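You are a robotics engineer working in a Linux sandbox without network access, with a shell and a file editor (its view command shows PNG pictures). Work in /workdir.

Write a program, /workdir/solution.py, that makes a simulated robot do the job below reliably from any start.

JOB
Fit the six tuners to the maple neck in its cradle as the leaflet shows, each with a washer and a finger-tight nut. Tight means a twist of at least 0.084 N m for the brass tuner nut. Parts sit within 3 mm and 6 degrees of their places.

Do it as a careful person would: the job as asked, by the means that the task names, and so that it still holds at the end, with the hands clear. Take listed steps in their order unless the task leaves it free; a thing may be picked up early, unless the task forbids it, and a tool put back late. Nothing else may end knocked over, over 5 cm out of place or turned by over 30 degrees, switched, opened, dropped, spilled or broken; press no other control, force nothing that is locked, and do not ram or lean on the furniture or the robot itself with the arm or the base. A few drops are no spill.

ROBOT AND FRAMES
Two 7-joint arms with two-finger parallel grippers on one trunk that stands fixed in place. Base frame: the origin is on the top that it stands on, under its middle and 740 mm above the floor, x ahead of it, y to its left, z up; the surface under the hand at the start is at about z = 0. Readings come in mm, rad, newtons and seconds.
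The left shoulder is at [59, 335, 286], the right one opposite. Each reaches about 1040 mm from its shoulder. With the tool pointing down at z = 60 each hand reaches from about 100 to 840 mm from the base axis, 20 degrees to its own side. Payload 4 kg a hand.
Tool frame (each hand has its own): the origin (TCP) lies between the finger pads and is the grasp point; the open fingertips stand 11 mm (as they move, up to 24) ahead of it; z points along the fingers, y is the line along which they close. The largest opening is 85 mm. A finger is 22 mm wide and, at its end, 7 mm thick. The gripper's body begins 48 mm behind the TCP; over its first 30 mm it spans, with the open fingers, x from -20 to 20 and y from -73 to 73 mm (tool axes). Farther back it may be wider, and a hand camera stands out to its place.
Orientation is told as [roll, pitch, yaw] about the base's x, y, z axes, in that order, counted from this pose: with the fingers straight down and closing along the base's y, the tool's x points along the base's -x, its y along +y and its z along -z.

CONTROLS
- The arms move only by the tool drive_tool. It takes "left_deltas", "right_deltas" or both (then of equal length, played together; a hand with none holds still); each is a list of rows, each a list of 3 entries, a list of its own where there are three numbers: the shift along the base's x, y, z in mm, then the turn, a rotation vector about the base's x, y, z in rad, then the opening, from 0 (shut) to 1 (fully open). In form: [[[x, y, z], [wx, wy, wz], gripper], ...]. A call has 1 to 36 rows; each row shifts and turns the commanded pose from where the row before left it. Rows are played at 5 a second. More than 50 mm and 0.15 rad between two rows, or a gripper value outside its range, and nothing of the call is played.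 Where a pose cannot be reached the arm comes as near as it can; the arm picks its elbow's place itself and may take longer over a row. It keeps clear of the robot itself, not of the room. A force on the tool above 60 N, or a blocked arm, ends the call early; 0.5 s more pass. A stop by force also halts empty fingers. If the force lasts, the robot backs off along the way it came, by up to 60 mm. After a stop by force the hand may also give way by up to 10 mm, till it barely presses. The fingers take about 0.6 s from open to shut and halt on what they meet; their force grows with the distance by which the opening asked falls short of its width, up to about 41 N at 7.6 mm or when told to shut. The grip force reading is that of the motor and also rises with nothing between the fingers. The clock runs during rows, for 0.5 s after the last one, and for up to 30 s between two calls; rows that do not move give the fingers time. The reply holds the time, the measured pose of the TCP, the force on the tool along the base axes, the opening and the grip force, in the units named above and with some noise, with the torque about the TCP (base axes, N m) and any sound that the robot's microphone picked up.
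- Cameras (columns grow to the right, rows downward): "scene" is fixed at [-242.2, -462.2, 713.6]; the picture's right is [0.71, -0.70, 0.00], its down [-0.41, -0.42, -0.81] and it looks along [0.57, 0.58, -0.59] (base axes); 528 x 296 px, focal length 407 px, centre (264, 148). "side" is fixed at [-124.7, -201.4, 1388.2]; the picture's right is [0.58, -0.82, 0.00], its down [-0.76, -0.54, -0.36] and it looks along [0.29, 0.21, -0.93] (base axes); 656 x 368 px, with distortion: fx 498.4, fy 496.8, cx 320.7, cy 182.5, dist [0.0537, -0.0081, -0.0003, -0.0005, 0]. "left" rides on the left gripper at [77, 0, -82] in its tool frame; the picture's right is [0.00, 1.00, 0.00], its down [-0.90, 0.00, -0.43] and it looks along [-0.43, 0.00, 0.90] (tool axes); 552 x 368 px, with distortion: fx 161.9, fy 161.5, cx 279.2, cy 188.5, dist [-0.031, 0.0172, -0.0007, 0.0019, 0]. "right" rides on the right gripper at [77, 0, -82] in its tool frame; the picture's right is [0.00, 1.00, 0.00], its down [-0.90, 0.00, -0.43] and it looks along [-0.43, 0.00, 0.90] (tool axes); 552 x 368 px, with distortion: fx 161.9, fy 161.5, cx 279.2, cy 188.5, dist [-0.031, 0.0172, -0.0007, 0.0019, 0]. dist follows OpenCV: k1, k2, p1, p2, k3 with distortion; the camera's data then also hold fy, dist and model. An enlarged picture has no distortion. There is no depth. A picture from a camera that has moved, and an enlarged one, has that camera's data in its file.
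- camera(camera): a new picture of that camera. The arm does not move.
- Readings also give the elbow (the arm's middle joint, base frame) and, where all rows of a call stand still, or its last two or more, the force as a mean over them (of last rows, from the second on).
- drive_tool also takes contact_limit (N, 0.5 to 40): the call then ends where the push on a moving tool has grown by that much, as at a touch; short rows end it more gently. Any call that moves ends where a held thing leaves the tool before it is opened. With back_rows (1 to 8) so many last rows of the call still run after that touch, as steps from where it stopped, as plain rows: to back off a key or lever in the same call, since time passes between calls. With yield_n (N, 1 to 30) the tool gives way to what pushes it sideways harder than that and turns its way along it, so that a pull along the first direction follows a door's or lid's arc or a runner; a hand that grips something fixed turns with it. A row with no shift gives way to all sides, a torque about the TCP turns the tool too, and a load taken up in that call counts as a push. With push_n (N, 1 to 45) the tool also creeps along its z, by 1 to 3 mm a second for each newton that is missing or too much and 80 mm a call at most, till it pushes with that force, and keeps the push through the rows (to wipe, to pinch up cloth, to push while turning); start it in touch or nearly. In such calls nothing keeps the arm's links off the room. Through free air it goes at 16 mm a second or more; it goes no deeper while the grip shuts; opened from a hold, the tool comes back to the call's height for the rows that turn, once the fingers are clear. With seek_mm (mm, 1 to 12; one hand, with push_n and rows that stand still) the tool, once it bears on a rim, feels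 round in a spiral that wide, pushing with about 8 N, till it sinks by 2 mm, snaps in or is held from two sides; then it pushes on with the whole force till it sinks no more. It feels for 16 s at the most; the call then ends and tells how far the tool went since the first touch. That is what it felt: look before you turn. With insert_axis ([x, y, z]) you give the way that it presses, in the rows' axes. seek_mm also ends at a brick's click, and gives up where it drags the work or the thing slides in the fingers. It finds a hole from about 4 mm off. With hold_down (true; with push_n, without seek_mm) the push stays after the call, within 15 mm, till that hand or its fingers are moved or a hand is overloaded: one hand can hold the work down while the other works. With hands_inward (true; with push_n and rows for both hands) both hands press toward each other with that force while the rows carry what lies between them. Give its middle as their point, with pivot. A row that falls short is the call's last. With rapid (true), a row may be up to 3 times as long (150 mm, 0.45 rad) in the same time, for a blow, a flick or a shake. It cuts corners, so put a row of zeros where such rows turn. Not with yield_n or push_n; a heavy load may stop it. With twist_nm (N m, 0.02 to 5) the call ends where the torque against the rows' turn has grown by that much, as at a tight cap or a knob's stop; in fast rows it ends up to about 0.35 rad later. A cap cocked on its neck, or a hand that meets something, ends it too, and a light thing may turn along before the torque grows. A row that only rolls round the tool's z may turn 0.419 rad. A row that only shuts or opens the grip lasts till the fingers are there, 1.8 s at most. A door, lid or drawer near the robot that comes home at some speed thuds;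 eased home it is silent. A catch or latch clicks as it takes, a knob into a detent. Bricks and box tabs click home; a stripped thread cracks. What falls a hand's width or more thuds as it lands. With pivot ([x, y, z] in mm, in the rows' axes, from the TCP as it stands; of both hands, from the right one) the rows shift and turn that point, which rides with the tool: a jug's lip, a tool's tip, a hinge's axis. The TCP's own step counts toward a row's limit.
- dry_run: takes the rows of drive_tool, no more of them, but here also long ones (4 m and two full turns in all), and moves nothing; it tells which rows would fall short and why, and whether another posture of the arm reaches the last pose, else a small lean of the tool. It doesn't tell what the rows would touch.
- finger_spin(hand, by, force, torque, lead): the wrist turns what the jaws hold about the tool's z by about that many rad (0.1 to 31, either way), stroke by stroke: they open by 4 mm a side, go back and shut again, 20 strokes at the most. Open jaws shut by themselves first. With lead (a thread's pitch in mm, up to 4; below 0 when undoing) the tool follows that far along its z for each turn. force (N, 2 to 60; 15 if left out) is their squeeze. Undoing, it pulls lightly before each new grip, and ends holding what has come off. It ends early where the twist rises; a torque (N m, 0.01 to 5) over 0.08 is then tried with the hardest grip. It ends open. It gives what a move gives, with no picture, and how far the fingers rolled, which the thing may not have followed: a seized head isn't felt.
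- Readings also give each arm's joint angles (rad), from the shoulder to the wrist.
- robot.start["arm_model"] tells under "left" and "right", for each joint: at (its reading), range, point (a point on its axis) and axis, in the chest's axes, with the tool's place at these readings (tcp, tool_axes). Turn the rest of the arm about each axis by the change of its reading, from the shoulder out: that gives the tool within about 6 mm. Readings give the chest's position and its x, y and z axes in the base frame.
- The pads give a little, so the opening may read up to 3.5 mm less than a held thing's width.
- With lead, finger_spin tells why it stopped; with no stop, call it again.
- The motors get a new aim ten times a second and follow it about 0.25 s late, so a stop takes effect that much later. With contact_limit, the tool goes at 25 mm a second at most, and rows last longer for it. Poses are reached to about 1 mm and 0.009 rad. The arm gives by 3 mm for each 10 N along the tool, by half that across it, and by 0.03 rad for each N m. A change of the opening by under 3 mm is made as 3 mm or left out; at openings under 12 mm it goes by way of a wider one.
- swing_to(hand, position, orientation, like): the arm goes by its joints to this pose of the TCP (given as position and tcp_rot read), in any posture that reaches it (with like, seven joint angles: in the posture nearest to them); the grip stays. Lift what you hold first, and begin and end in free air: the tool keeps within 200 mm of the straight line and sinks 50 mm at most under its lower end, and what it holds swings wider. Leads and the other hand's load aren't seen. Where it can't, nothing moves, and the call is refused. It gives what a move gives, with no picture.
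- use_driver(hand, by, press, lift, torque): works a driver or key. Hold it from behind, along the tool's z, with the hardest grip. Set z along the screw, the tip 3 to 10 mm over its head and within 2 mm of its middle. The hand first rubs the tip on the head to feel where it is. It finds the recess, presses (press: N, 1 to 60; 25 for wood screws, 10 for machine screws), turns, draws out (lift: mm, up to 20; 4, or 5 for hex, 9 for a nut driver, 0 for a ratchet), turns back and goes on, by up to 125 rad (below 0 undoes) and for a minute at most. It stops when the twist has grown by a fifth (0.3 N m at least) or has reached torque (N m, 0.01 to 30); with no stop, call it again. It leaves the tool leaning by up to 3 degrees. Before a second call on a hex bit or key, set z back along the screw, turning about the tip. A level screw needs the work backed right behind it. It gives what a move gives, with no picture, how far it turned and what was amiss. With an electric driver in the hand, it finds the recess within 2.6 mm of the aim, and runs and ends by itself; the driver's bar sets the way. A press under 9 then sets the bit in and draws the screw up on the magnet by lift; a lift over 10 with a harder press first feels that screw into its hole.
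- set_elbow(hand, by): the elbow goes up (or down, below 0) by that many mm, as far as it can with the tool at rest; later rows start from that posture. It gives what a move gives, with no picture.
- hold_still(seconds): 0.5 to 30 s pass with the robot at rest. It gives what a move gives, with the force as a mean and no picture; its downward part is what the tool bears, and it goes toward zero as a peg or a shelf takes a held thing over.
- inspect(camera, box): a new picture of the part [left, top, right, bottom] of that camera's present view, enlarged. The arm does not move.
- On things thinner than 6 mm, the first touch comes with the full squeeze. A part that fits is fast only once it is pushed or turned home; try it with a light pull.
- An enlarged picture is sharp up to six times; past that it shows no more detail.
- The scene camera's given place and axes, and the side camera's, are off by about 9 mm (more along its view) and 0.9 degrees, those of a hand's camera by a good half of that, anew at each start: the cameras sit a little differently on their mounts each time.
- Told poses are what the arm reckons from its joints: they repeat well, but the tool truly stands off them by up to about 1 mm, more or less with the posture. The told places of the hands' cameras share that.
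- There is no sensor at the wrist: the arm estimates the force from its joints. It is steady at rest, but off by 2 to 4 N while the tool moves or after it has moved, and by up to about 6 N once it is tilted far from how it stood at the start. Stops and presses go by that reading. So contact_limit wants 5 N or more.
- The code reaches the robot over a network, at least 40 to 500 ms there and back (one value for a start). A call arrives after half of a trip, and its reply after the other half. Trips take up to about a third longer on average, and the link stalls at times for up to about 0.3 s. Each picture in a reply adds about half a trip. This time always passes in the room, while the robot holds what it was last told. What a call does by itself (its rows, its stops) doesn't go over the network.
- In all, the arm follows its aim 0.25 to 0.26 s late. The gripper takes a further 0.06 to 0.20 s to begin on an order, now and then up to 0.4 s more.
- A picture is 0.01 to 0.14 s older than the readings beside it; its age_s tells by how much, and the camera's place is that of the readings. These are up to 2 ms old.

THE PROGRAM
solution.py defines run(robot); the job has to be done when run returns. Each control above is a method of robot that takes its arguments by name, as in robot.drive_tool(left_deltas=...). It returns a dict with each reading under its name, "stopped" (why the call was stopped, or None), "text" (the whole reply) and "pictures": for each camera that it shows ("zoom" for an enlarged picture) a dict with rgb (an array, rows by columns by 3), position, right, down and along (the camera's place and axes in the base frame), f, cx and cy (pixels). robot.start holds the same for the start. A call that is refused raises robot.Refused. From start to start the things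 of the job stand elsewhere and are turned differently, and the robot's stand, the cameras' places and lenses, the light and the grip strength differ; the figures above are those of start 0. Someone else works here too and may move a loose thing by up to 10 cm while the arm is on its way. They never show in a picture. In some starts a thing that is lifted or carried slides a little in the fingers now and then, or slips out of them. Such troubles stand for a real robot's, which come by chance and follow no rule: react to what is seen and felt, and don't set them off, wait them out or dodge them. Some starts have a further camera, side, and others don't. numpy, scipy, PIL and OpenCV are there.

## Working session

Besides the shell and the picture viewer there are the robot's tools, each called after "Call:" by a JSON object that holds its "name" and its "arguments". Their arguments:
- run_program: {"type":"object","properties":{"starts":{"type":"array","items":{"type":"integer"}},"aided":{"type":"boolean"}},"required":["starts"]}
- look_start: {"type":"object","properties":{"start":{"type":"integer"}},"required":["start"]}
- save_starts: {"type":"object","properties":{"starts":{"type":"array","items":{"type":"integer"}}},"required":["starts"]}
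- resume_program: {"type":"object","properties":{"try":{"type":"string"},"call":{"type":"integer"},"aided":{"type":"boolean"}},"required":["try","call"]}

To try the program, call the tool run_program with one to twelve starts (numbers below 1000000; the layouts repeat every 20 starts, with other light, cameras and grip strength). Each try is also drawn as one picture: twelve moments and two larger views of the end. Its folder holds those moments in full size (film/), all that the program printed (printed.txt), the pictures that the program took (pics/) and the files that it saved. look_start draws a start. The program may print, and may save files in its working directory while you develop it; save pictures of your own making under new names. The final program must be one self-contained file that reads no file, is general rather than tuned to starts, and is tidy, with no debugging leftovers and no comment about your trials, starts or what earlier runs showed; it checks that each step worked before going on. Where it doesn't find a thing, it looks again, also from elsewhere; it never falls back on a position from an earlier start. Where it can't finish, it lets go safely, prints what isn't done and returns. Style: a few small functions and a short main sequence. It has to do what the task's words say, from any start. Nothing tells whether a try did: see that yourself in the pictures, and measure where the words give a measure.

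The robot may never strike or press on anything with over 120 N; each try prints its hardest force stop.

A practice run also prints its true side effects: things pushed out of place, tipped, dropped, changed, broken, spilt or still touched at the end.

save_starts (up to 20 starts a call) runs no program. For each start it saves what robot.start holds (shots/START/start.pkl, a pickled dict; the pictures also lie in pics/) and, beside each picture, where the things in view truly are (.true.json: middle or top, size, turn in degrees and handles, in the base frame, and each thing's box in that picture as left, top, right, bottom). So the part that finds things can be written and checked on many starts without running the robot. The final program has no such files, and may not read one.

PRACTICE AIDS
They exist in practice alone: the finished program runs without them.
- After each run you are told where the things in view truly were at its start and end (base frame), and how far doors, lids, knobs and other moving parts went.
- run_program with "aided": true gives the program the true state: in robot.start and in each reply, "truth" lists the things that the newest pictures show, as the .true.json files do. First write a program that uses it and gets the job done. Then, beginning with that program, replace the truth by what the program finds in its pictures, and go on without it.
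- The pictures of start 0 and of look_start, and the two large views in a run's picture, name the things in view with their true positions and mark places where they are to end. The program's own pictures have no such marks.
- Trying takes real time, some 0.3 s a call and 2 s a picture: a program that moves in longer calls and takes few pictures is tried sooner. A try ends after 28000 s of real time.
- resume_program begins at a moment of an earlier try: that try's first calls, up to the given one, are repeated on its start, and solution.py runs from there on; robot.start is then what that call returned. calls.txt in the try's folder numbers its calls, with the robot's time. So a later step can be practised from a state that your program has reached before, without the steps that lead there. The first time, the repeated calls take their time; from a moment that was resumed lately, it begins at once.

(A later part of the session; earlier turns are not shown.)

```bash
cd /workdir; cat src/e_bench.py src/f_find.py src/g_tuners.py
```

```text
# ---------------------------------------------------------------- the bench

COLUMN = 58.  # radius of an arm's column, with room to spare


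class Bench:
    """The robot and what it has found out about the things in front of it."""

    def __init__(self, robot):
        self.robot, self.readings = robot, robot.start
        self.left, self.right = self.arms = Arm(self, 'left'), Arm(self, 'right')
        self.nest = self.neck = self.rack = None
        self.loose, self.seated = [], {}
        self.leaflet = 420., np.inf  # where its foot is, and how far it runs to the left

    def boxes(self):
        """What stands on the mat, as (pose, lowest corner, highest corner)."""
        boxes = [(self.nest, (-44, -545, -20), (44, 92, 0)), (self.neck, (-39, -540, -14), (39, 82, 0)),
                 (self.neck, (-28, -540, 0), (28, -86, 16)), (self.rack, (-31, -116, -21), (31, 116, 4))]
        for tuner in [found.pose for found in self.loose] + list(self.seated.values()):
            boxes += [(tuner, (-4, -4, 0), (4, 4, 45)), (tuner, (-8, -16, 0), (44, 16, 12))]
        return [box for box in boxes if box[0] is not None]

    def gaps(self, points):
        """The distance from each point to the nearest thing that stands on the bench."""
        x, y, z = np.transpose(points)
        foot, end = self.leaflet
        gaps = [foot + 160 - x, np.hypot(np.maximum(foot + .38 * z - x, 0), np.maximum(y - end, 0))]
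        for arm in self.arms:
            beside = np.hypot(x - arm.shoulder[0], y - arm.shoulder[1])
            gaps.append(np.hypot(beside, np.maximum(z - arm.shoulder[2], 0)) - COLUMN)
        for frame, low, high in self.boxes():
            within = (points - frame[:3, 3]) @ frame[:3, :3]
            gaps.append(norm(within - np.clip(within, low, high), axis=1))
        return np.min(gaps, 0)

    def drive(self, paths, **options):
        """Plays a path for each arm; gives the reason if that ended early."""
        for first in range(0, len(next(iter(paths.values()))), 36):
            rows = {f'{arm.side}_deltas': arm.rows(path[first:first + 36]) for arm, path in paths.items()}
            self.readings = self.robot.drive_tool(**rows, **options)
            for arm, path in paths.items():
                arm.aim = path[first:first + 36][-1]
                if self.readings['stopped'] or arm.miss(arm.aim) > 5:
                    arm.aim = arm.pose
            if self.readings['stopped']:
                return self.readings['stopped']

    def use(self, arm):
        """Takes the other arm out of the way."""
        for other in self.arms:
            if other is not arm and other.outward * other.polar(other.aim)[1] < 60 * DEG:
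                other.park()
        return arm


def cheapest(options, cost, works):
    """The cheapest of the options that work, or None."""
    return next(filter(works, sorted(options, key=cost)), None)


def look(arm, point, height, size, heading=None):
    """Takes a picture of point from about straight above, with the TCP at height."""
    def over(heading, tilt):
        frame = tool((0, 0, 0), heading, tilt)
        frame[2, 3] = height
        eye = (frame @ arm.mount)[:3, 3]
        return moved(frame, (*(point - eye - frame[:3, 2] * (point - eye)[2] / frame[2, 2])[:2], 0))

    def cost(frame):
        turn = abs(arm.polar(frame) - arm.polar(arm.aim))[3] if heading is None else -np.cos(yaw_of(frame) - heading)
        return 7 * abs(tilt_of(frame)) + turn

    frame = cheapest([over(h, t * DEG) for h in HEADINGS for t in (0, -15, 15, -30, 30)], cost, arm.may_reach)
    if frame is None:
        raise Trouble('a place on the mat cannot be looked at')
    arm.bench.use(arm).travel(frame)
    return arm.view(point, size)



def plan(bench, thing, grips, goals, arms=None):
    """The arm, the grip and the goal for taking a thing to one of the goals, or None."""
    def cost(option):
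        arm, grip = option
        room = bench.gaps(place(thing @ grip, [(0, -20, 14), (0, 20, 14)])).min()
        return 4 * lean(thing @ grip @ FLIP) + .5 * np.cos(yaw_of(grip)) + max(0, 12 - room) + (arm is bench.right)

    for arm, grip in sorted(itertools.product(arms or bench.arms, grips), key=cost):
        if arm.may_reach(thing @ grip):
            for goal in itertools.islice((goal for goal in goals if arm.may_reach(goal @ grip)), 2):
                if arm.reaches(thing @ grip, goal @ grip):
                    return arm, grip, goal

# ---------------------------------------------------------------- finding things

ON_MAT = np.array([3, 3, 0, .1, 0, 0])  # how far a fit may go from its start
NEARLY = np.array([2, 2, 1, .005, 0, 0])
UPRIGHT = np.array([2, 2, .2, .1, .003, .003])
FREELY = np.array([3, 3, 3, .1, .1, .1])
BODIES = {tuner_body(side): side for side in (TREBLE, BASS)}
TUNERS = {side: tuner_shape(side) for side in (TREBLE, BASS)}
CELLS = [np.array([x, y, 7.]) for x in range(-20, 600, 130) for y in range(-130, 1000, 130)]


def turned(frame, degrees):
    return [frame @ pose(yaw=angle * DEG) for angle in degrees]


def find(view, shape, guesses, reach=9., spread=NEARLY):
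    """The best match for a shape within reach of the guessed poses."""
    level = pose(*place(guesses[0], shape(view.eye(guesses[0]))[:, 0]).mean(0))
    found = search(view, [(shape, guess) for guess in guesses], level, reach)
    return fit(view, shape, found[0].pose, spread) if found else Sighting(0, guesses[0], shape)


def find_tuners(view, point, reach, count=1):
    """Upright tuners within reach of point."""
    level = pose(*point[:2], 7)
    guesses = [(body, guess @ pose(-18, 0, -7)) for body in BODIES for guess in turned(level, range(0, 360, 6))]
    found = [fit(view, TUNERS[BODIES[match.shape]], match.pose, ON_MAT)
             for match in search(view, guesses, level, reach, count) if match.score > .33]
    return sorted(found, key=score_of, reverse=True)


def sweep(arm, start, again=0):
    """Looks the mat over, outward from start; yields each cell with a picture of it."""
    cells = [cell for cell in CELLS if 70 < norm((cell - arm.shoulder)[:2]) < 720]
    while cells:
        first = min(cells, key=lambda cell: norm(cell[:2] - start[:2]))
        near = [cell for cell in cells if norm(cell - first) < 200]
        view = look(arm, (first + 2 * np.mean(near, 0)) / 3, 275, 400, None if not again else again * 2.)
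        for cell in list(cells):
            corners = view.pixels(pose(*cell), list(itertools.product((-70, 70), (-70, 70), [0])))
            if cell is first or view.shows(corners).all():
                cells = [other for other in cells if other is not cell]
                yield cell, view


def better(old, new, least):
    return new if new.score > (old.score if old else least) else old


def survey(bench):
    """Finds the nest, the neck, the rack and the tuners."""
    nest = neck = rack = None
    for again in range(3):
        for cell, view in sweep(bench.left, np.array([250., 0.]), again):
            nest = better(nest, find(view, nest_shape, turned(pose(*cell[:2], 20), range(-12, 13, 3)), 95, ON_MAT), .6)
            neck = better(neck, find(view, head_shape, turned(pose(*cell[:2], 14.5), range(-30, 31, 3)), 95, ON_MAT), .7)
            rack = better(rack, find(view, rack_shape, turned(pose(*cell[:2], 21.6), range(-14, 15)), 95, ON_MAT), .6)
            note_tuners(bench, find_tuners(view, cell, 95, 3))
        if nest and neck and rack and len(bench.loose) >= 6:
            bench.nest, bench.neck, bench.rack = nest.pose, neck.pose, rack.pose
            bench.leaflet = neck.pose[0, 3] + 58, nest.pose[1, 3] + 70
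            return
    raise Trouble('the cradle, the neck, the rack or a tuner is not to be seen')


def note_tuners(bench, sightings):
    for new in sightings:
        twins = [old for old in bench.loose if apart(old.pose @ pose(18), new.pose @ pose(18)) < 22]
        if new.score > max([.54] + [old.score for old in twins]):
            bench.loose = [old for old in bench.loose if not any(old is twin for twin in twins)] + [new]



# ---------------------------------------------------------------- tuners

POST_OPENING = 26.
POST_GRIPS = [tool((0, 0, 13 + 11 * abs(np.sin(tilt * DEG))), heading, tilt * DEG)
              for heading in HEADINGS for tilt in (0, 9, -9, 15, -15, 21, -21, 27, -27, 33, -33)]
SEATING_GRIPS = [grip for grip in POST_GRIPS if np.cos(yaw_of(grip)) < .3]  # the camera sees the key
NUDGES = [(0, 0), (.6, 0), (0, .7), (0, -.7), (-.7, 0), (.8, .8), (.8, -.8), (-.8, .8), (-.8, -.8), (1.4, 0)]


def side_of(tuner):
    return TREBLE if tuner.shape is TUNERS[TREBLE] else BASS


def stands_at(tuner, goal):
    """Whether a sighting shows the tuner upright at goal."""
    ends = [(0, 0, 0), (0, 0, 45), (35, 0, 0)]
    return tuner.score > .5 and norm(place(tuner.pose, ends) - place(goal, ends), axis=1).max() < 3.3


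def stopovers(bench, pockets):
    """Bare places on the mat from which a tuner can be taken to one of the pockets."""
    seatings = [(arm, grip) for grip in sorted(SEATING_GRIPS, key=lambda grip: abs(tilt_of(grip)))
                for arm in bench.arms if any(arm.may_reach(pocket @ grip) for pocket in pockets)][:8]
    spots = place(bench.nest, list(itertools.product(range(-120, 300, 30), range(-300, 300, 30), [-10])))
    spots = sorted(spots[bench.gaps(spots) > 50], key=lambda spot: norm(spot - bench.nest[:3, 3]))
    stops = [pose(*spot[:2], 0, yaw) for spot in spots for yaw in HEADINGS[::4]]
    return [stop for stop in stops if sum(arm.may_reach(stop @ grip) for arm, grip in seatings) > len(seatings) / 2]


def sight_tuner(view, shape, guess):
    """A closer look at a tuner that may lean."""
    leans = [(0, 0), (.25, 0), (-.25, 0), (0, .25), (0, -.25)]
    found = [find(view, shape, [guess @ pose(0, 0, 12, 0, *by) @ pose(z=-12)], 9, FREELY) for by in leans]
    return max(found, key=lambda seen: seen.score - .15 * lean(inv(guess) @ seen.pose))


def take_tuner(arm, tuner, grip):
    """Grips the tuner by its post; gives its pose in the hand."""
    arm.opening = POST_OPENING
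    arm.bench.use(arm).travel(moved(tuner.pose @ grip, UP * 45))
    seen = find(arm.view(place(tuner.pose, (16, 0, 15)), 90), tuner.shape, [tuner.pose], 12, ON_MAT)
    print('   pick %.2f' % seen.score, six(inv(tuner.pose) @ seen.pose))
    if seen.score < .5:
        raise Trouble('a tuner is not where it was')
    goal = seen.pose @ grip
    arm.move(moved(goal, UP * 36))
    if arm.drive(straight(arm.aim, goal, 4), contact_limit=10) and arm.pose[2, 3] > goal[2, 3] + 3:
        raise Trouble('the fingers met something beside a tuner')
    held = inv(arm.pose) @ seen.pose
    arm.grip(0)
    if not 3.5 < arm.width < 11:
        raise Trouble('the fingers missed a tuner')
    return held


def sight_held(view, shape, guess):
    """A look at a tuner in the fingers, which may have slid."""
    kept, slid = find(view, shape, [guess], 9, UPRIGHT), sight_tuner(view, shape, guess)
    return slid if slid.score > kept.score + .06 else kept


def set_tuner(arm, shape, held, goal):
    """Carries the tuner to goal, on the mat or in a pocket, and stands it there."""
    bench, aim = arm.bench, goal
    arm.travel(moved(goal @ inv(held), UP * 12))
    for nudge in NUDGES:
        view = arm.view(goal[:3, 3], 130)
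        seen = sight_held(view, shape, arm.pose @ held)
        nest = find(view, nest_shape, [bench.nest])
        print('   in hand %.2f' % seen.score, six(inv(arm.pose @ held) @ seen.pose), 'nest %.2f' % nest.score, six(inv(bench.nest) @ nest.pose)[:3])
        if seen.score < .45:
            raise Trouble('a tuner has slid in the fingers')
        held = inv(arm.pose) @ seen.pose
        if nest.score > .4 and goal[2, 3] > 5:
            aim = nest.pose @ inv(bench.nest) @ goal
        arm.move(aim @ pose(*nudge, 9) @ inv(held))
        short = arm.feel(aim @ pose(*nudge, -2) @ inv(held))
        print('   short %.1f' % short)
        if short < 4.8:
            break
        arm.move(moved(arm.aim, UP * 6))
    arm.grip(POST_OPENING)
    arm.move(moved(arm.aim, UP * 45))
    seen = sight_tuner(arm.view(place(goal, (16, 0, 15)), 90), shape, aim)
    print('   set %.2f' % seen.score, six(inv(aim) @ seen.pose), stands_at(seen, aim))
    return seen, stands_at(seen, aim)


def fit_tuner(bench, tuner):
    side = side_of(tuner)
    pockets = {key: bench.nest @ seat for key, seat in SEATS.items() if key[0] == side and key not in bench.seated}
    chosen = (plan(bench, tuner.pose, SEATING_GRIPS, pockets.values())
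              or plan(bench, tuner.pose, POST_GRIPS, stopovers(bench, pockets.values())))
    if not chosen:
        raise Trouble('a tuner is out of reach')
    arm, grip, goal = chosen
    print('tuner', side, six(tuner.pose)[:4], arm.side, tsix(grip)[3:5], six(goal)[:4])
    bench.loose = [other for other in bench.loose if other is not tuner]
    seen, stands = set_tuner(arm, tuner.shape, take_tuner(arm, tuner, grip), goal)
    pocket = [key for key in pockets if pockets[key] is goal]
    if pocket and stands:
        bench.seated[pocket[0]] = goal
    elif stands:
        bench.loose.append(seen._replace(pose=pose(*seen.pose[:2, 3], 0, yaw_of(seen.pose))))
    else:
        raise Trouble('a tuner does not stand where it was put')


def fit_tuners(bench):
    view = look(bench.left, bench.nest[:3, 3], 130, 170)
    bench.nest = find(view, nest_shape, [bench.nest], 9, ON_MAT).pose
    while len(bench.seated) < 6:
        fit_tuner(bench, min(bench.loose, key=lambda tuner: apart(tuner.pose, bench.nest)))
```

```bash
cd /workdir; cat src/h_neck.py src/i_rings.py
```

```text
# ---------------------------------------------------------------- the neck

NECK_LIFT = 80.  # the headstock's face is this high while the neck is carried


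def neck_grip(y, heading, tilt):
    width, depth = (74, 11) if y > -90 else (48, 6)
    return tool((0, y, 11 * abs(np.sin(tilt * DEG)) - depth), heading * DEG, tilt * DEG, width)


HEAD_GRIPS = [neck_grip(-21, -90, tilt) for tilt in range(-15, 16, 5)] + [
    neck_grip(y, -90, tilt) for y in range(-110, -201, -30) for tilt in range(20, 36, 5)]
HEEL_GRIPS = [neck_grip(y, heading, tilt)
              for y in range(-440, -279, 40) for heading in (90, -90) for tilt in range(-24, 25, 12)]


def lifted(neck):
    return moved(neck, UP * (NECK_LIFT - neck[2, 3]))


def cradled(nest):
    """The neck's pose in the cradle."""
    return nest @ pose(0, 1.5, 19.5)


def plan_neck(bench):
    """A grip for each hand, with which both can take the neck all the way."""
    stops = [bench.neck, *straight(lifted(bench.neck), lifted(cradled(bench.nest)), 60), cradled(bench.nest)]

    def cost(grips):
        head, heel = grips
        return (heel[1, 3] - 2 * head[1, 3]) / 100 + 2 * abs(tilt_of(head)) + 3 * abs(tilt_of(heel))

    def works(grips):
        head, heel = (place(grip, HULL[:, :3]) for grip in grips)
        if (norm(head[:, None] - heel, axis=2) - HULL[:, 3:] - HULL[:, 3]).min() < 45:
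            return False
        return not any(arm.strain(stop @ grip) for stop in stops for arm, grip in zip(bench.arms, grips))

    grips = cheapest(itertools.product(HEAD_GRIPS, HEEL_GRIPS), cost, works)
    if grips is None:
        raise Trouble('the neck is out of reach')
    return grips


def carry(bench, neck, goal, stride=25., **options):
    """Moves both hands so that the neck between them goes from its pose to goal."""
    way = straight(neck, goal, stride)
    return bench.drive({arm: [step @ inv(neck) @ arm.aim for step in way] for arm in bench.arms}, **options)


def both_grip(bench, opening):
    for arm in bench.arms:
        arm.opening = opening
    bench.drive({arm: [arm.aim] for arm in bench.arms})


def aim_at_posts(bench, grip):
    """Looks at the tuners as the left hand will stand over them; gives the neck's goal."""
    left = bench.use(bench.left)
    left.opening = FULL
    left.travel(lifted(cradled(bench.nest)) @ grip)
    view = left.view(bench.nest[:3, 3], 170)
    nest = find(view, nest_shape, [bench.nest])
    tips = []
    for (side, _), seat in SEATS.items():
        seen = sight_tuner(view, TUNERS[side], nest.pose @ seat)
        print('   seat %.2f' % seen.score, six(inv(nest.pose @ seat) @ seen.pose), stands_at(seen, nest.pose @ seat))
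    print('nest %.2f' % nest.score, six(inv(bench.nest) @ nest.pose))
    return cradled(nest.pose)


def fit_neck(bench):
    left = bench.left
    view = look(left, place(bench.neck, (0, -120, 0)), 200, 330, 0.)
    seen = find(view, head_shape, turned(bench.neck, range(-30, 31, 3)), 120, ON_MAT)
    seen = fit(view, neck_shape, seen.pose, ON_MAT)
    print('neck %.2f' % seen.score, six(seen.pose))
    bench.neck = neck = seen.pose
    grips = plan_neck(bench)
    print('grips', tsix(grips[0]), tsix(grips[1]))
    goal = aim_at_posts(bench, grips[0])
    for arm, grip in zip(bench.arms, grips):
        arm.opening = FULL
        arm.travel(moved(neck @ grip, UP * 45))
    seen = find(left.view(place(neck, (0, -20, 0)), 170), head_shape, [neck])
    print('neck near %.2f' % seen.score, six(seen.pose))
    neck = seen.pose
    for arm, grip in zip(bench.arms, grips):
        arm.move(moved(neck @ grip, UP * 30))
    bench.drive({arm: straight(moved(neck @ grip, UP * 30), neck @ grip, 5) for arm, grip in zip(bench.arms, grips)}, contact_limit=10)
    both_grip(bench, 0)
    held = inv(left.pose) @ neck
    carry(bench, neck, lifted(neck))
    carry(bench, lifted(neck), lifted(goal))
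    for height, stop in ((NECK_LIFT - goal[2, 3], 20), (20, -4)):
        view = left.view(place(goal, (0, 0, height)), 150)
        seen = find(view, head_shape, [left.pose @ held], 9, np.array([2, 2, 2, .01, .01, .01]))
        print('in hand %.2f' % seen.score, six(inv(left.pose @ held) @ seen.pose))
        held = inv(left.pose) @ seen.pose
        carry(bench, left.aim @ held, moved(goal, UP * (height - 3)))
        carry(bench, moved(goal, UP * (height - 3)), moved(goal, UP * stop), 1.5, contact_limit=12)
        print('down', six(inv(goal) @ left.pose @ held))
    both_grip(bench, FULL)
    bench.drive({arm: straight(arm.aim, moved(arm.aim, UP * 60)) for arm in bench.arms})
    seen = find(left.view(goal[:3, 3], 130), posts_shape, [goal], 9, np.array([2, 2, 2, .02, .02, .02]))
    print('set %.2f' % seen.score, six(inv(goal) @ seen.pose))
    bench.neck = seen.pose


# ---------------------------------------------------------------- washers and nuts

Kind = namedtuple('Kind', 'name shape size peg seat release depth')
WASHERS = Kind('washer', washer_shape, 16., (-21, 0), 1.6, 5.4, 4.5)  # heights are those of the top face
NUTS = Kind('nut', nut_shape, 13., (21, 4.4), 7.6, 14., 5.5)
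POST_TOP = 19.5  # above the headstock's face
TILTS = np.array([0, 4, -4, 8, -8, 12, -12, 16, -16, 21, -21]) * DEG
IN_FINGERS = np.array([2, 1, .3, .03, .01, .003])
ON_POST = np.array([.5, .5, 1, .2, 0, 0])


def pegs(bench, kind):
    x, z = kind.peg
    return [bench.rack @ pose(x, y, z) for y in range(-100, 101, 40)]


def foot_of(neck, hole):
    """The place where a post leaves the headstock."""
    return pose(*place(neck, (*hole, 0)))


def sight_posts(bench, view):
    """The neck as this picture shows it."""
    seen = find(view, posts_shape, [bench.neck], 4)
    print('   neck %.2f' % seen.score, six(inv(bench.neck) @ seen.pose)[:3])
    return seen.pose if seen.score > .25 else bench.neck


def sight_on_post(arm, kind, hole):
    """A look at the washer or nut on a post."""
    view = arm.view(place(arm.bench.neck, (*hole, 8)), 90)
    foot = foot_of(sight_posts(arm.bench, view), hole)
    heights, turns = ((0, 2.5, 5, 7.5), (0, 20, 40)) if kind is NUTS else ((0, 4, 8), (0,))
    seen = max((fit(view, kind.shape, foot @ pose(0, 0, kind.seat + z, turn * DEG), ON_POST, 1)
                for z in heights for turn in turns), key=score_of)
    print('   %s on post %.2f' % (kind.name, seen.score), six(inv(foot @ pose(z=kind.seat)) @ seen.pose)[:4])
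    return seen, seen.pose[2, 3] - foot[2, 3] - kind.seat


def take_ring(arm, kind, ring, grip):
    """Picks a washer or a nut up; gives its pose in the hand."""
    arm.opening = kind.size + 11
    arm.bench.use(arm).travel(moved(ring @ grip, UP * 22))
    seen = find(arm.view(ring[:3, 3], 70), kind.shape, [ring], 9, ON_MAT)
    print('   pick %.2f' % seen.score, six(inv(ring) @ seen.pose)[:4])
    if seen.score < .45:
        raise Trouble(f'a {kind.name} is not where it was')
    goal = seen.pose @ grip
    arm.move(moved(goal, UP * 12))
    arm.feel(goal)
    held = inv(arm.pose) @ seen.pose
    arm.grip(0)
    print('   width', arm.width, six(inv(grip) @ inv(held))[:3])
    if abs(arm.width - kind.size) > 3.5:
        raise Trouble(f'the fingers missed a {kind.name}')
    return held


def put_ring(arm, kind, held, goal):
    """Lowers a held washer or nut over its post, down to goal, and lets go."""
    bench = arm.bench
    hover = POST_TOP + 13 + kind.seat - kind.release
    arm.travel(moved(goal @ inv(held), UP * hover))
    for nudge in NUDGES[:5]:
        view = arm.view(place(goal, (0, 0, 15)), 110)
        seen = find(view, kind.shape, [arm.pose @ held], 6, IN_FINGERS)
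        print('   in hand %.2f' % seen.score, six(inv(arm.pose @ held) @ seen.pose)[:3])
        if seen.score < .4:
            raise Trouble(f'a {kind.name} has slid in the fingers')
        held = inv(arm.pose) @ seen.pose
        aim = moved(goal, (sight_posts(bench, view) - bench.neck)[:3, 3]) @ pose(*nudge) @ inv(held)
        arm.move(moved(aim, UP * (hover - 10)))
        short = arm.feel(aim)
        print('   short %.1f' % short)
        if short < 4.5:
            arm.grip(kind.size + 8)
            arm.move(moved(arm.aim, UP * 25))
            return
        arm.move(moved(aim, UP * hover))
    raise Trouble(f'a {kind.name} does not go over its post')


def fit_ring(bench, kind, ring, hole):
    foot = foot_of(bench.neck, hole)
    grips = [tool((0, 0, -kind.depth), heading, tilt, kind.size) for heading in HEADINGS[::4] for tilt in TILTS]
    chosen = plan(bench, ring, grips, [foot @ pose(0, 0, kind.release, heading) for heading in HEADINGS])
    if not chosen:
        raise Trouble(f'a {kind.name} is out of reach')
    arm, grip, goal = chosen
    print(kind.name, hole, arm.side, tsix(grip)[3:5], six(goal)[:4])
    put_ring(arm, kind, take_ring(arm, kind, ring, grip), goal)
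    return sight_on_post(arm, kind, hole)


def fit_washers(bench):
    view = look(bench.left, bench.rack[:3, 3], 200, 260)
    bench.rack = find(view, rack_shape, [bench.rack], 9, ON_MAT).pose
    for ring, hole in zip(pegs(bench, WASHERS), HOLES):
        fit_ring(bench, WASHERS, ring, hole)


# ---------------------------------------------------------------- tightening

SIXTH = 60 * DEG
PITCH = 1.


class Spanner:
    """A hand that works a nut. It swings clockwise about the post, from its start through its stroke."""

    def __init__(self, arm, seat, heading, tilt, stroke):
        self.arm, self.seat, self.stroke, self.angle = arm, seat, stroke, 0.
        self.start = tool((0, 0, -4.8), heading, tilt, NUTS.size)

    def at(self, angle, sink=0.):
        return self.seat @ pose(z=-sink, yaw=-angle) @ self.start

    def way(self, a, b, sink=0.):
        shares = np.linspace(0, 1, int(abs(b - a) / .4) + 2)[1:]
        return [self.at(a + share * (b - a), share * sink) for share in shares]

    def fits(self):
        way = self.way(0, self.stroke)
        return not any(map(self.arm.strain, way)) and self.arm.reaches(self.at(0), then=way)

    def rise(self):
        self.arm.opening = NUTS.size + 8
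        self.arm.bench.use(self.arm).travel(self.at(self.angle, -25))

    def straddle(self, nut):
        """Goes down with the open jaws square to the nut's flats."""
        self.angle = (yaw_of(self.start) - yaw_of(nut)) % SIXTH
        self.arm.move(self.at(self.angle, -18))
        if self.arm.feel(self.at(self.angle)) > 2.5:
            raise Trouble('the jaws do not go down round a nut')

    def turn(self, by, opening):
        """Turns the nut on, as far as the stroke allows; gives the jaws' width."""
        end = min(self.angle + by, self.stroke)
        way = self.way(self.angle, end, .3 + PITCH * (end - self.angle) / (2 * np.pi))
        self.arm.opening, self.angle = opening, end
        if self.arm.drive([self.arm.aim] + way, rapid=True, twist_nm=.9):
            raise Trouble('the hand is held up at a nut')
        print('     stroke', self.arm.width, self.arm.reading('finger_force'), self.arm.reading('torque')[2], '%.1f' % (self.arm.pose - self.at(end))[2, 3])
        return self.arm.width

    def back(self):
        """Opens and swings back by whole sixths, to the next pair of flats."""
        begin = (self.angle + 1e-6) % SIXTH
        self.arm.opening = NUTS.size + 8
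        self.arm.drive([self.arm.aim] + self.way(self.angle, begin), rapid=True)
        self.arm.settle(self.at(begin))
        self.angle = begin

    def run_down(self, turns):
        """Spins the nut with a light grip, by so many turns or till the jaws slip on it."""
        for _ in range(int(turns * 2 * np.pi / self.stroke) + 1):
            width = self.turn(self.stroke, NUTS.size - 3)
            self.back()
            if abs(width - NUTS.size) > .9:
                return

    def snug(self):
        """Turns on with the full grip. The nut is tight once its corners force the jaws apart."""
        narrowest = np.inf
        for _ in range(8):
            if self.angle > self.stroke - .01:
                self.back()
                narrowest = np.inf
            if narrowest == np.inf:
                self.arm.grip(0)
                narrowest = self.arm.width
            width = self.turn(20 * DEG, 0)
            if narrowest > NUTS.size - 1.5 and width > narrowest + .9:
                return True
            narrowest = min(narrowest, width)
        return False


def spanner_for(bench, seat):
    """The most upright hand that can work a nut, with its longest stroke."""
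    for tilt, sixths, arm, heading in itertools.product(TILTS, (4, 3, 2, 1), bench.arms, HEADINGS):
        spanner = Spanner(arm, seat, heading, tilt, sixths * SIXTH)
        if not arm.strain(spanner.at(0)) and spanner.fits():
            return spanner
    raise Trouble('a nut is out of reach')


def tighten(bench, hole):
    spanner = spanner_for(bench, foot_of(bench.neck, hole) @ pose(z=NUTS.seat))
    print('  tighten', spanner.arm.side, tsix(spanner.start)[3:5], round(spanner.stroke / DEG))
    tight = False
    for _ in range(8):
        spanner.rise()
        nut, gap = sight_on_post(spanner.arm, NUTS, hole)
        if tight and gap < 1.5:
            return
        spanner.seat = pose(*nut.pose[:2, 3], spanner.seat[2, 3])
        spanner.straddle(nut.pose)
        if gap > 1.2:
            spanner.run_down(gap / PITCH)
        else:
            tight = spanner.snug()
            spanner.arm.grip(NUTS.size + 8)
    raise Trouble('a nut does not get tight')


def fit_nuts(bench):
    for ring, hole in zip(pegs(bench, NUTS), HOLES):
        fit_ring(bench, NUTS, ring, hole)
        tighten(bench, hole)
        print('t', bench.readings['t'], round(time.time() - T0))
```

```bash
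cd /workdir; for f in dev/build.py dev/hooks.py dev/e1.py dev/e2.py dev/e3.py dev/e7.py dev/core.py dev/show.py dev/calls.py dev/short.sh dev/t12.py; do echo "#### $f"; cat $f | cut -c1-220; done; ls runs | tr '\n' ' '; du -sh runs; df -h . | tail -1
```

```text
#### dev/build.py
import glob,sys,base64,pickle
def text(extra=()):
    out=''.join(open(f).read() for f in sorted(glob.glob('/workdir/src/*.py')))
    for f in extra:
        if f.endswith('.pkl'):
            raw=open(f,'rb').read(); out+='\nSTATE=%r\n'%base64.b64encode(raw); print('resume at call',pickle.loads(raw)['call'])
        else: out+='\n'+open(f).read()
    return out
if __name__=='__main__':
    open('/workdir/solution.py','w').write(text(sys.argv[1:]).rstrip()+'\n')
#### dev/hooks.py
# ---- dev hooks
import pickle, time
np.set_printoptions(precision=2,suppress=True,linewidth=170)
LOG=[]; T0=time.time()
def six(T):
    r,p,y=Rotation.from_matrix(T[:3,:3]).as_euler('xyz')/DEG
    return np.r_[T[:3,3],y,p,r]
def tsix(T): return six(T@FLIP)
class Spy:
    def __init__(s,robot): s.r=robot; s.start=robot.start; s.Refused=robot.Refused; s.n=0; s.calls=[]
    def __getattr__(s,name):
        def call(**kw):
            s.n+=1
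            try: r=getattr(s.r,name)(**kw)
            except s.Refused as e: print(f'#{s.n} {name} REFUSED',e); raise
            s.calls.append((name,kw,r))
            extra=[l for l in r['text'].split('\n') if not l.startswith(('left_','right_','chest','t:','left joints','right joints'))]
            if name=='dry_run':
                if 'every row' not in r['text']: print(f'#{s.n} dry',list(r),r['text'][:150])
            elif name!='inspect' and (VERBOSE or any('changed by as much' not in e for e in extra)):
                hs=[h for h in('left','right') if h+'_deltas' in kw or kw.get('hand')==h] or ['left','right']
                print(f'#{s.n} {name}',{k:(len(v) if 'deltas' in k else v) for k,v in kw.items()},'t',r.get('t'),*[(h[0],r[h+'_position'],r[h+'_tcp_rot'],'F',r[h+'_force'],'T',r[h+'_torque'],'w',r[h+'_gripper_width'],r[h
            return r
        return call
VERBOSE=False
_view=Arm.view
def _v(self,point,size):
    v=_view(self,point,size); v.n=self.bench.robot.n; v.tool=self.pose; v.width=self.width; v.fits=[]; LOG.append(v); return v
Arm.view=_v
_fit=fit
def fit(view,shape,start,spread,*a,**k):
    s=_fit(view,shape,start,spread,*a,**k)
    if hasattr(view,'fits'): view.fits.append((s.score,s.pose,shape(view.eye(s.pose)),shape.__qualname__.split('.')[0],start))
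    return s
def dump(spy):
    out=[dict(n=v.n,rgb=np.round(np.exp(v.image)-20).astype('u1'),camera=v.camera,f=v.focal,cx=v.centre[0]+.5,cy=v.centre[1]+.5,free=np.packbits(v.free,1),tool=v.tool,width=v.width,fits=v.fits) for v in LOG]
    pickle.dump(out,open('views.pkl','wb'))
    pickle.dump([(n,k,{a:b for a,b in r.items() if a!='pictures'}) for n,k,r in spy.calls],open('calls.pkl','wb'))
def run(robot):
    spy=Spy(robot); t=time.time()
    try: main(spy)
    except Exception:
        import traceback; print(' | '.join(l.strip().split(', in ')[-1] for l in traceback.format_exc().split('\n') if l.startswith('  File') or l[:1].strip()))
    dump(spy); print('real',round(time.time()-t),'calls',spy.n)
import base64
def save(b,name):
    b.robot.hold_still(seconds=.5)
    st=dict(call=b.robot.n+BASE,nest=b.nest,neck=b.neck,rack=b.rack,seated=b.seated,leaflet=b.leaflet,extra=getattr(b,'extra',None),
        loose=[(t.score,t.pose,side_of(t)) for t in b.loose],
        arms=[dict(side=a.side,shoulder=a.shoulder,mount=a.mount,aim=a.aim,opening=a.opening,outward=a.outward,lens={k:(v.shape if k=='rgb' else v) for k,v in a.lens.items()}) for a in b.arms])
    pickle.dump(st,open(f'state_{name}.pkl','wb')); print('saved',name,'call',st['call'])
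BASE=0
def restore(robot):
    global BASE
    st=pickle.loads(base64.b64decode(STATE)); BASE=st['call']
    b=Bench.__new__(Bench); b.robot=robot; b.readings=robot.start
    for k in('nest','neck','rack','seated','leaflet','extra'): setattr(b,k,st[k])
    b.loose=[Sighting(s,p,TUNERS[d]) for s,p,d in st['loose']]
    arms=[]
    for d in st['arms']:
        a=Arm.__new__(Arm); a.__dict__.update(d); a.bench=b; a.lens['rgb']=np.zeros(a.lens['rgb'],'u1'); arms.append(a)
    b.left,b.right=b.arms=tuple(arms)
    return b
#### dev/e1.py
def main(robot):
    global VERBOSE
    b=Bench(robot)
    for arm in b.arms[::-1]:
        m=arm.mount; arm.park(); print(arm.side,arm.calibrate(),six(inv(m)@arm.mount))
    survey(b)
    print('nest',six(b.nest),'neck',six(b.neck),'rack',six(b.rack))
    fit_tuners(b)
    save(b,'tuners')
    VERBOSE=False
    fit_neck(b)
    VERBOSE=False
    save(b,'neck')
#### dev/e2.py
def main(robot):
    b=restore(robot)
    for arm in b.arms: arm.park()
    fit_washers(b)
    save(b,'washers')
    fit_nuts(b)
    for arm in b.arms: arm.park()
    look(b.left,b.neck[:3,3],130,150)
#### dev/e3.py
def main(robot):
    b=restore(robot)
    fit_nuts(b)
    for arm in b.arms: arm.park()
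    look(b.left,b.neck[:3,3],130,150)
#### dev/e7.py
def main(robot):
    b=Bench(robot); arm=b.left
    for a in b.arms[::-1]: a.park(); a.calibrate()
    survey(b)
    rng=np.random.default_rng(int(b.nest[0,3]))
    spots=[]
    for t in list(b.loose):
        ch=plan(b,t.pose,SEATING_GRIPS,[moved(t.pose,UP*70)],[arm])
        if not ch or arm.polar(t.pose@ch[1])[0]<270: continue
        try:
            held=take_tuner(arm,t,ch[1])
            arm.move(moved(arm.aim,UP*rng.uniform(45,75)))
            a=rng.uniform(0,6.28); v=rng.uniform(3,14)
            arm.opening=40
            step=pose(v*np.cos(a),v*np.sin(a),6)
            p=arm.aim; path=[]
            ax=Rotation.from_rotvec(rng.normal(size=3)*[1,1,0]*.06).as_matrix()
            for i in range(5):
                p=step@p; p[:3,:3]=ax@p[:3,:3]; path.append(p)
            rows=arm.rows(path)
            for r in rows[:2]: r[2]=0
            b.readings=robot.drive_tool(left_deltas=rows); arm.aim=arm.pose
            arm.opening=26
            arm.move(tool(moved(arm.aim,UP*20)[:3,3],yaw_of(arm.aim)))
            spots.append(t.pose[:3,3])
        except (Trouble,robot.Refused) as e: print(e); arm.aim=arm.pose
    save(b,'dropped')
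    arm.opening=FULL
    for s in spots:
        look(arm,s+UP*7,200,240)
    r=robot.camera(camera='scene')
#### dev/core.py
import sys; sys.path.insert(0,'/workdir/dev')
import build as _b, pickle, json, glob, time
exec(compile(_b.text(),'solution','exec'),globals())
from mont import mont
np.set_printoptions(precision=2,suppress=True,linewidth=170)
def six(T):
    r,p,y=Rotation.from_matrix(T[:3,:3]).as_euler('xyz')/DEG
    return np.r_[T[:3,3],y,p,r]
def rgb(view): return np.clip(np.exp(view.image)-20,0,255).astype('u1')
def draw(view,sights,scale=1.5,text='',gamma=.8):
    im=(255*(rgb(view)[...,::-1]/255)**gamma).astype('u1')
    im=cv2.resize(im,None,fx=scale,fy=scale,interpolation=cv2.INTER_CUBIC)
    for s in sights:
        px=view.pixels(s.pose,s.shape(view.eye(s.pose)))[:,0]
        for u in px:
            if abs(u).max()<3000: cv2.circle(im,tuple(int(a) for a in ((u+.5)*scale-.5)*16),16,(0,0,255),-1,cv2.LINE_AA,4)
        u=px.mean(0)*scale
        if abs(u).max()<3000: cv2.putText(im,'%.2f'%s.score,(int(u[0]),int(u[1])),0,.45,(255,255,0),1)
    cv2.putText(im,text,(3,14),0,.45,(0,255,255),1)
    return im
def views(run):
    out=[]
    for d in pickle.load(open(f'/workdir/runs/{run}/views.pkl','rb')):
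        v=View(d,d['camera']); hide_hand(v,d['tool'],d['width']); v.n=d['n']; v.tool=d['tool']; v.width=d['width']; v.fits=d['fits']; out.append(v)
    return out
def overlay(v,least=.3,scale=1.):
    S=[Sighting(s,p,(lambda e:lambda eye:e)(e)) for s,p,e,name,st in v.fits if s>least]
    im=draw(v,S,scale,'#%d'%v.n)
    c=cv2.findContours(cv2.resize(v.free,None,fx=scale,fy=scale,interpolation=0),cv2.RETR_LIST,cv2.CHAIN_APPROX_SIMPLE)[0]; cv2.drawContours(im,c,-1,(255,128,0),1)
    return im
#### dev/show.py
from core import *
# show.py RUN cols scale least [call numbers or a-b]
run=sys.argv[1]; sel=set()
for a in sys.argv[5:]:
    sel|=set(range(int(a.split('-')[0]),int(a.split('-')[-1])+1))
mont([overlay(v,float(sys.argv[4]),float(sys.argv[3])) for v in views(run) if not sel or v.n in sel],'/workdir/view/a.png',int(sys.argv[2]),1)
#### dev/calls.py
import pickle,sys,numpy as np
np.set_printoptions(precision=2,suppress=True,linewidth=200)
C=pickle.load(open(f'/workdir/runs/{sys.argv[1]}/calls.pkl','rb')); h=sys.argv[2]
a,b=map(int,sys.argv[3].split('-'))
for i,(n,k,r) in enumerate(C,1):
    if a<=i<=b and n not in('inspect','dry_run'):
        d=k.get(h+'_deltas')
        s=(len(d),np.sum([x[0] for x in d],0),np.sum([x[1] for x in d],0),round(d[-1][2]*85,1)) if d else ()
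        print(i,n[:5],*s,*[f'{a}={b}' for a,b in k.items() if 'deltas' not in a],'|t',r['t'],*r[h+'_position'],'yaw',r[h+'_tcp_rot'][2],'F',*r[h+'_force'],'Tz',r[h+'_torque'][2],'w',r[h+'_gripper_width'],r[h+'_finger_for
#### dev/short.sh
grep -v '^#.*grew' runs/$1/printed.txt | sed 's/  */ /g' | awk '/^ stroke/{printf "%s;", $0; next} /^ /{printf "%s |", $0; next} {print ""; printf "%s", $0}' | sed 's/ stroke//g' | cut -c1-${2:-900}
#### dev/t12.py
from core import *
ims=[]
for s,n0 in((1,114),(4,103),(5,78),(7,132)):
    run=f'025_start{s}'
    C=pickle.load(open(f'/workdir/runs/{run}/calls.pkl','rb')); seen={}
    for n,k,r in C[n0:]:
        for t in r.get('truth') or []:
            if 'side tuner' in t['name'] and t['tilt']>5: seen[tuple(t['centre'])]=t
    V=[v for v in views(run) if v.n>n0]
    for c,t in seen.items():
        print(s,t['name'][:4],c,t['yaw'],t['tilt'],t['foot_top_z'])
        v=min(V,key=lambda v:norm(v.pixels(np.eye(4),c)-[276,150])); u=v.pixels(np.eye(4),c).astype(int)
        im=np.pad(rgb(v)[...,::-1],((90,90),(90,90),(0,0)))[u[1]+20:u[1]+160,u[0]+20:u[0]+160]
        im=cv2.resize(im,None,fx=2.2,fy=2.2,interpolation=cv2.INTER_CUBIC); cv2.putText(im,f'{s} z{c[2]} t{t["tilt"]}',(3,14),0,.5,(0,255,255),1); ims.append(im)
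mont(ims,'/workdir/view/a.png',5,1)
002_start0 003_start0 004_start0 005_start1 005_start11 005_start17 005_start18 005_start3 005_start4 005_start5 005_start7 006_start17 007_start0 007_start17 008_start17 009_start0 009_start16 010_start0 010_start17 011_start0 011_start17 012_start0 012_start17 013_start17 013_start2 013_start3 014_start3 015_start3 016_start3 017_start3 018_start3 019_start3 020_start2 021_start2 022_start2 023_start2 024_start2 025_start1 025_start4 025_start5 025_start7 1.1G	runs
/dev/vda        252G  2.6G   79G   4% /
```

```bash
cd /workdir/dev; sed -i 's/^        im=np.pad/        if not (0<u[0]<v.image.shape[1] and 0<u[1]<v.image.shape[0]): continue\n        im=np.pad/' t12.py; python3 t12.py | cut -c1-150; ls ../runs/025_start1 ../runs/025_start1/film | head -40
```

```text
1 bass (288.0, 546.0, 7.0) -101.0 107 [-14.0, 28.0]
1 bass (45.0, 725.0, 26.0) 43.0 90 [0.0, 53.0]
1 treb (189.0, 894.0, 11.0) -47.0 100 [-6.0, 27.0]
4 bass (300.0, 497.0, 11.0) 68.0 90 [-4.0, 27.0]
4 treb (315.0, 905.0, 13.0) 52.0 90 [0.0, 26.0]
4 treb (-55.0, 691.0, 13.0) 150.0 90 [0.0, 26.0]
5 bass (347.0, 138.0, 29.0) 25.0 81 [0.0, 59.0]
5 treb (319.0, 656.0, 7.0) -23.0 107 [-14.0, 28.0]
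5 treb (397.0, 431.0, 11.0) 4.0 100 [-6.0, 27.0]
7 bass (344.0, 155.0, 11.0) 174.0 90 [-4.0, 27.0]
7 bass (472.0, 451.0, 7.0) -42.0 107 [-14.0, 28.0]
7 treb (324.0, 574.0, 24.0) -21.0 100 [-6.0, 54.0]
../runs/025_start1:
calls.pkl
calls.txt
film
film.png
pics
printed.txt
solution.py
state_dropped.pkl
views.pkl

../runs/025_start1/film:
00_0s.png
01_27s.png
02_40s.png
03_69s.png
04_92s.png
05_110s.png
06_122s.png
07_144s.png
08_173s.png
09_206s.png
10_229s.png
11_251s.png
```

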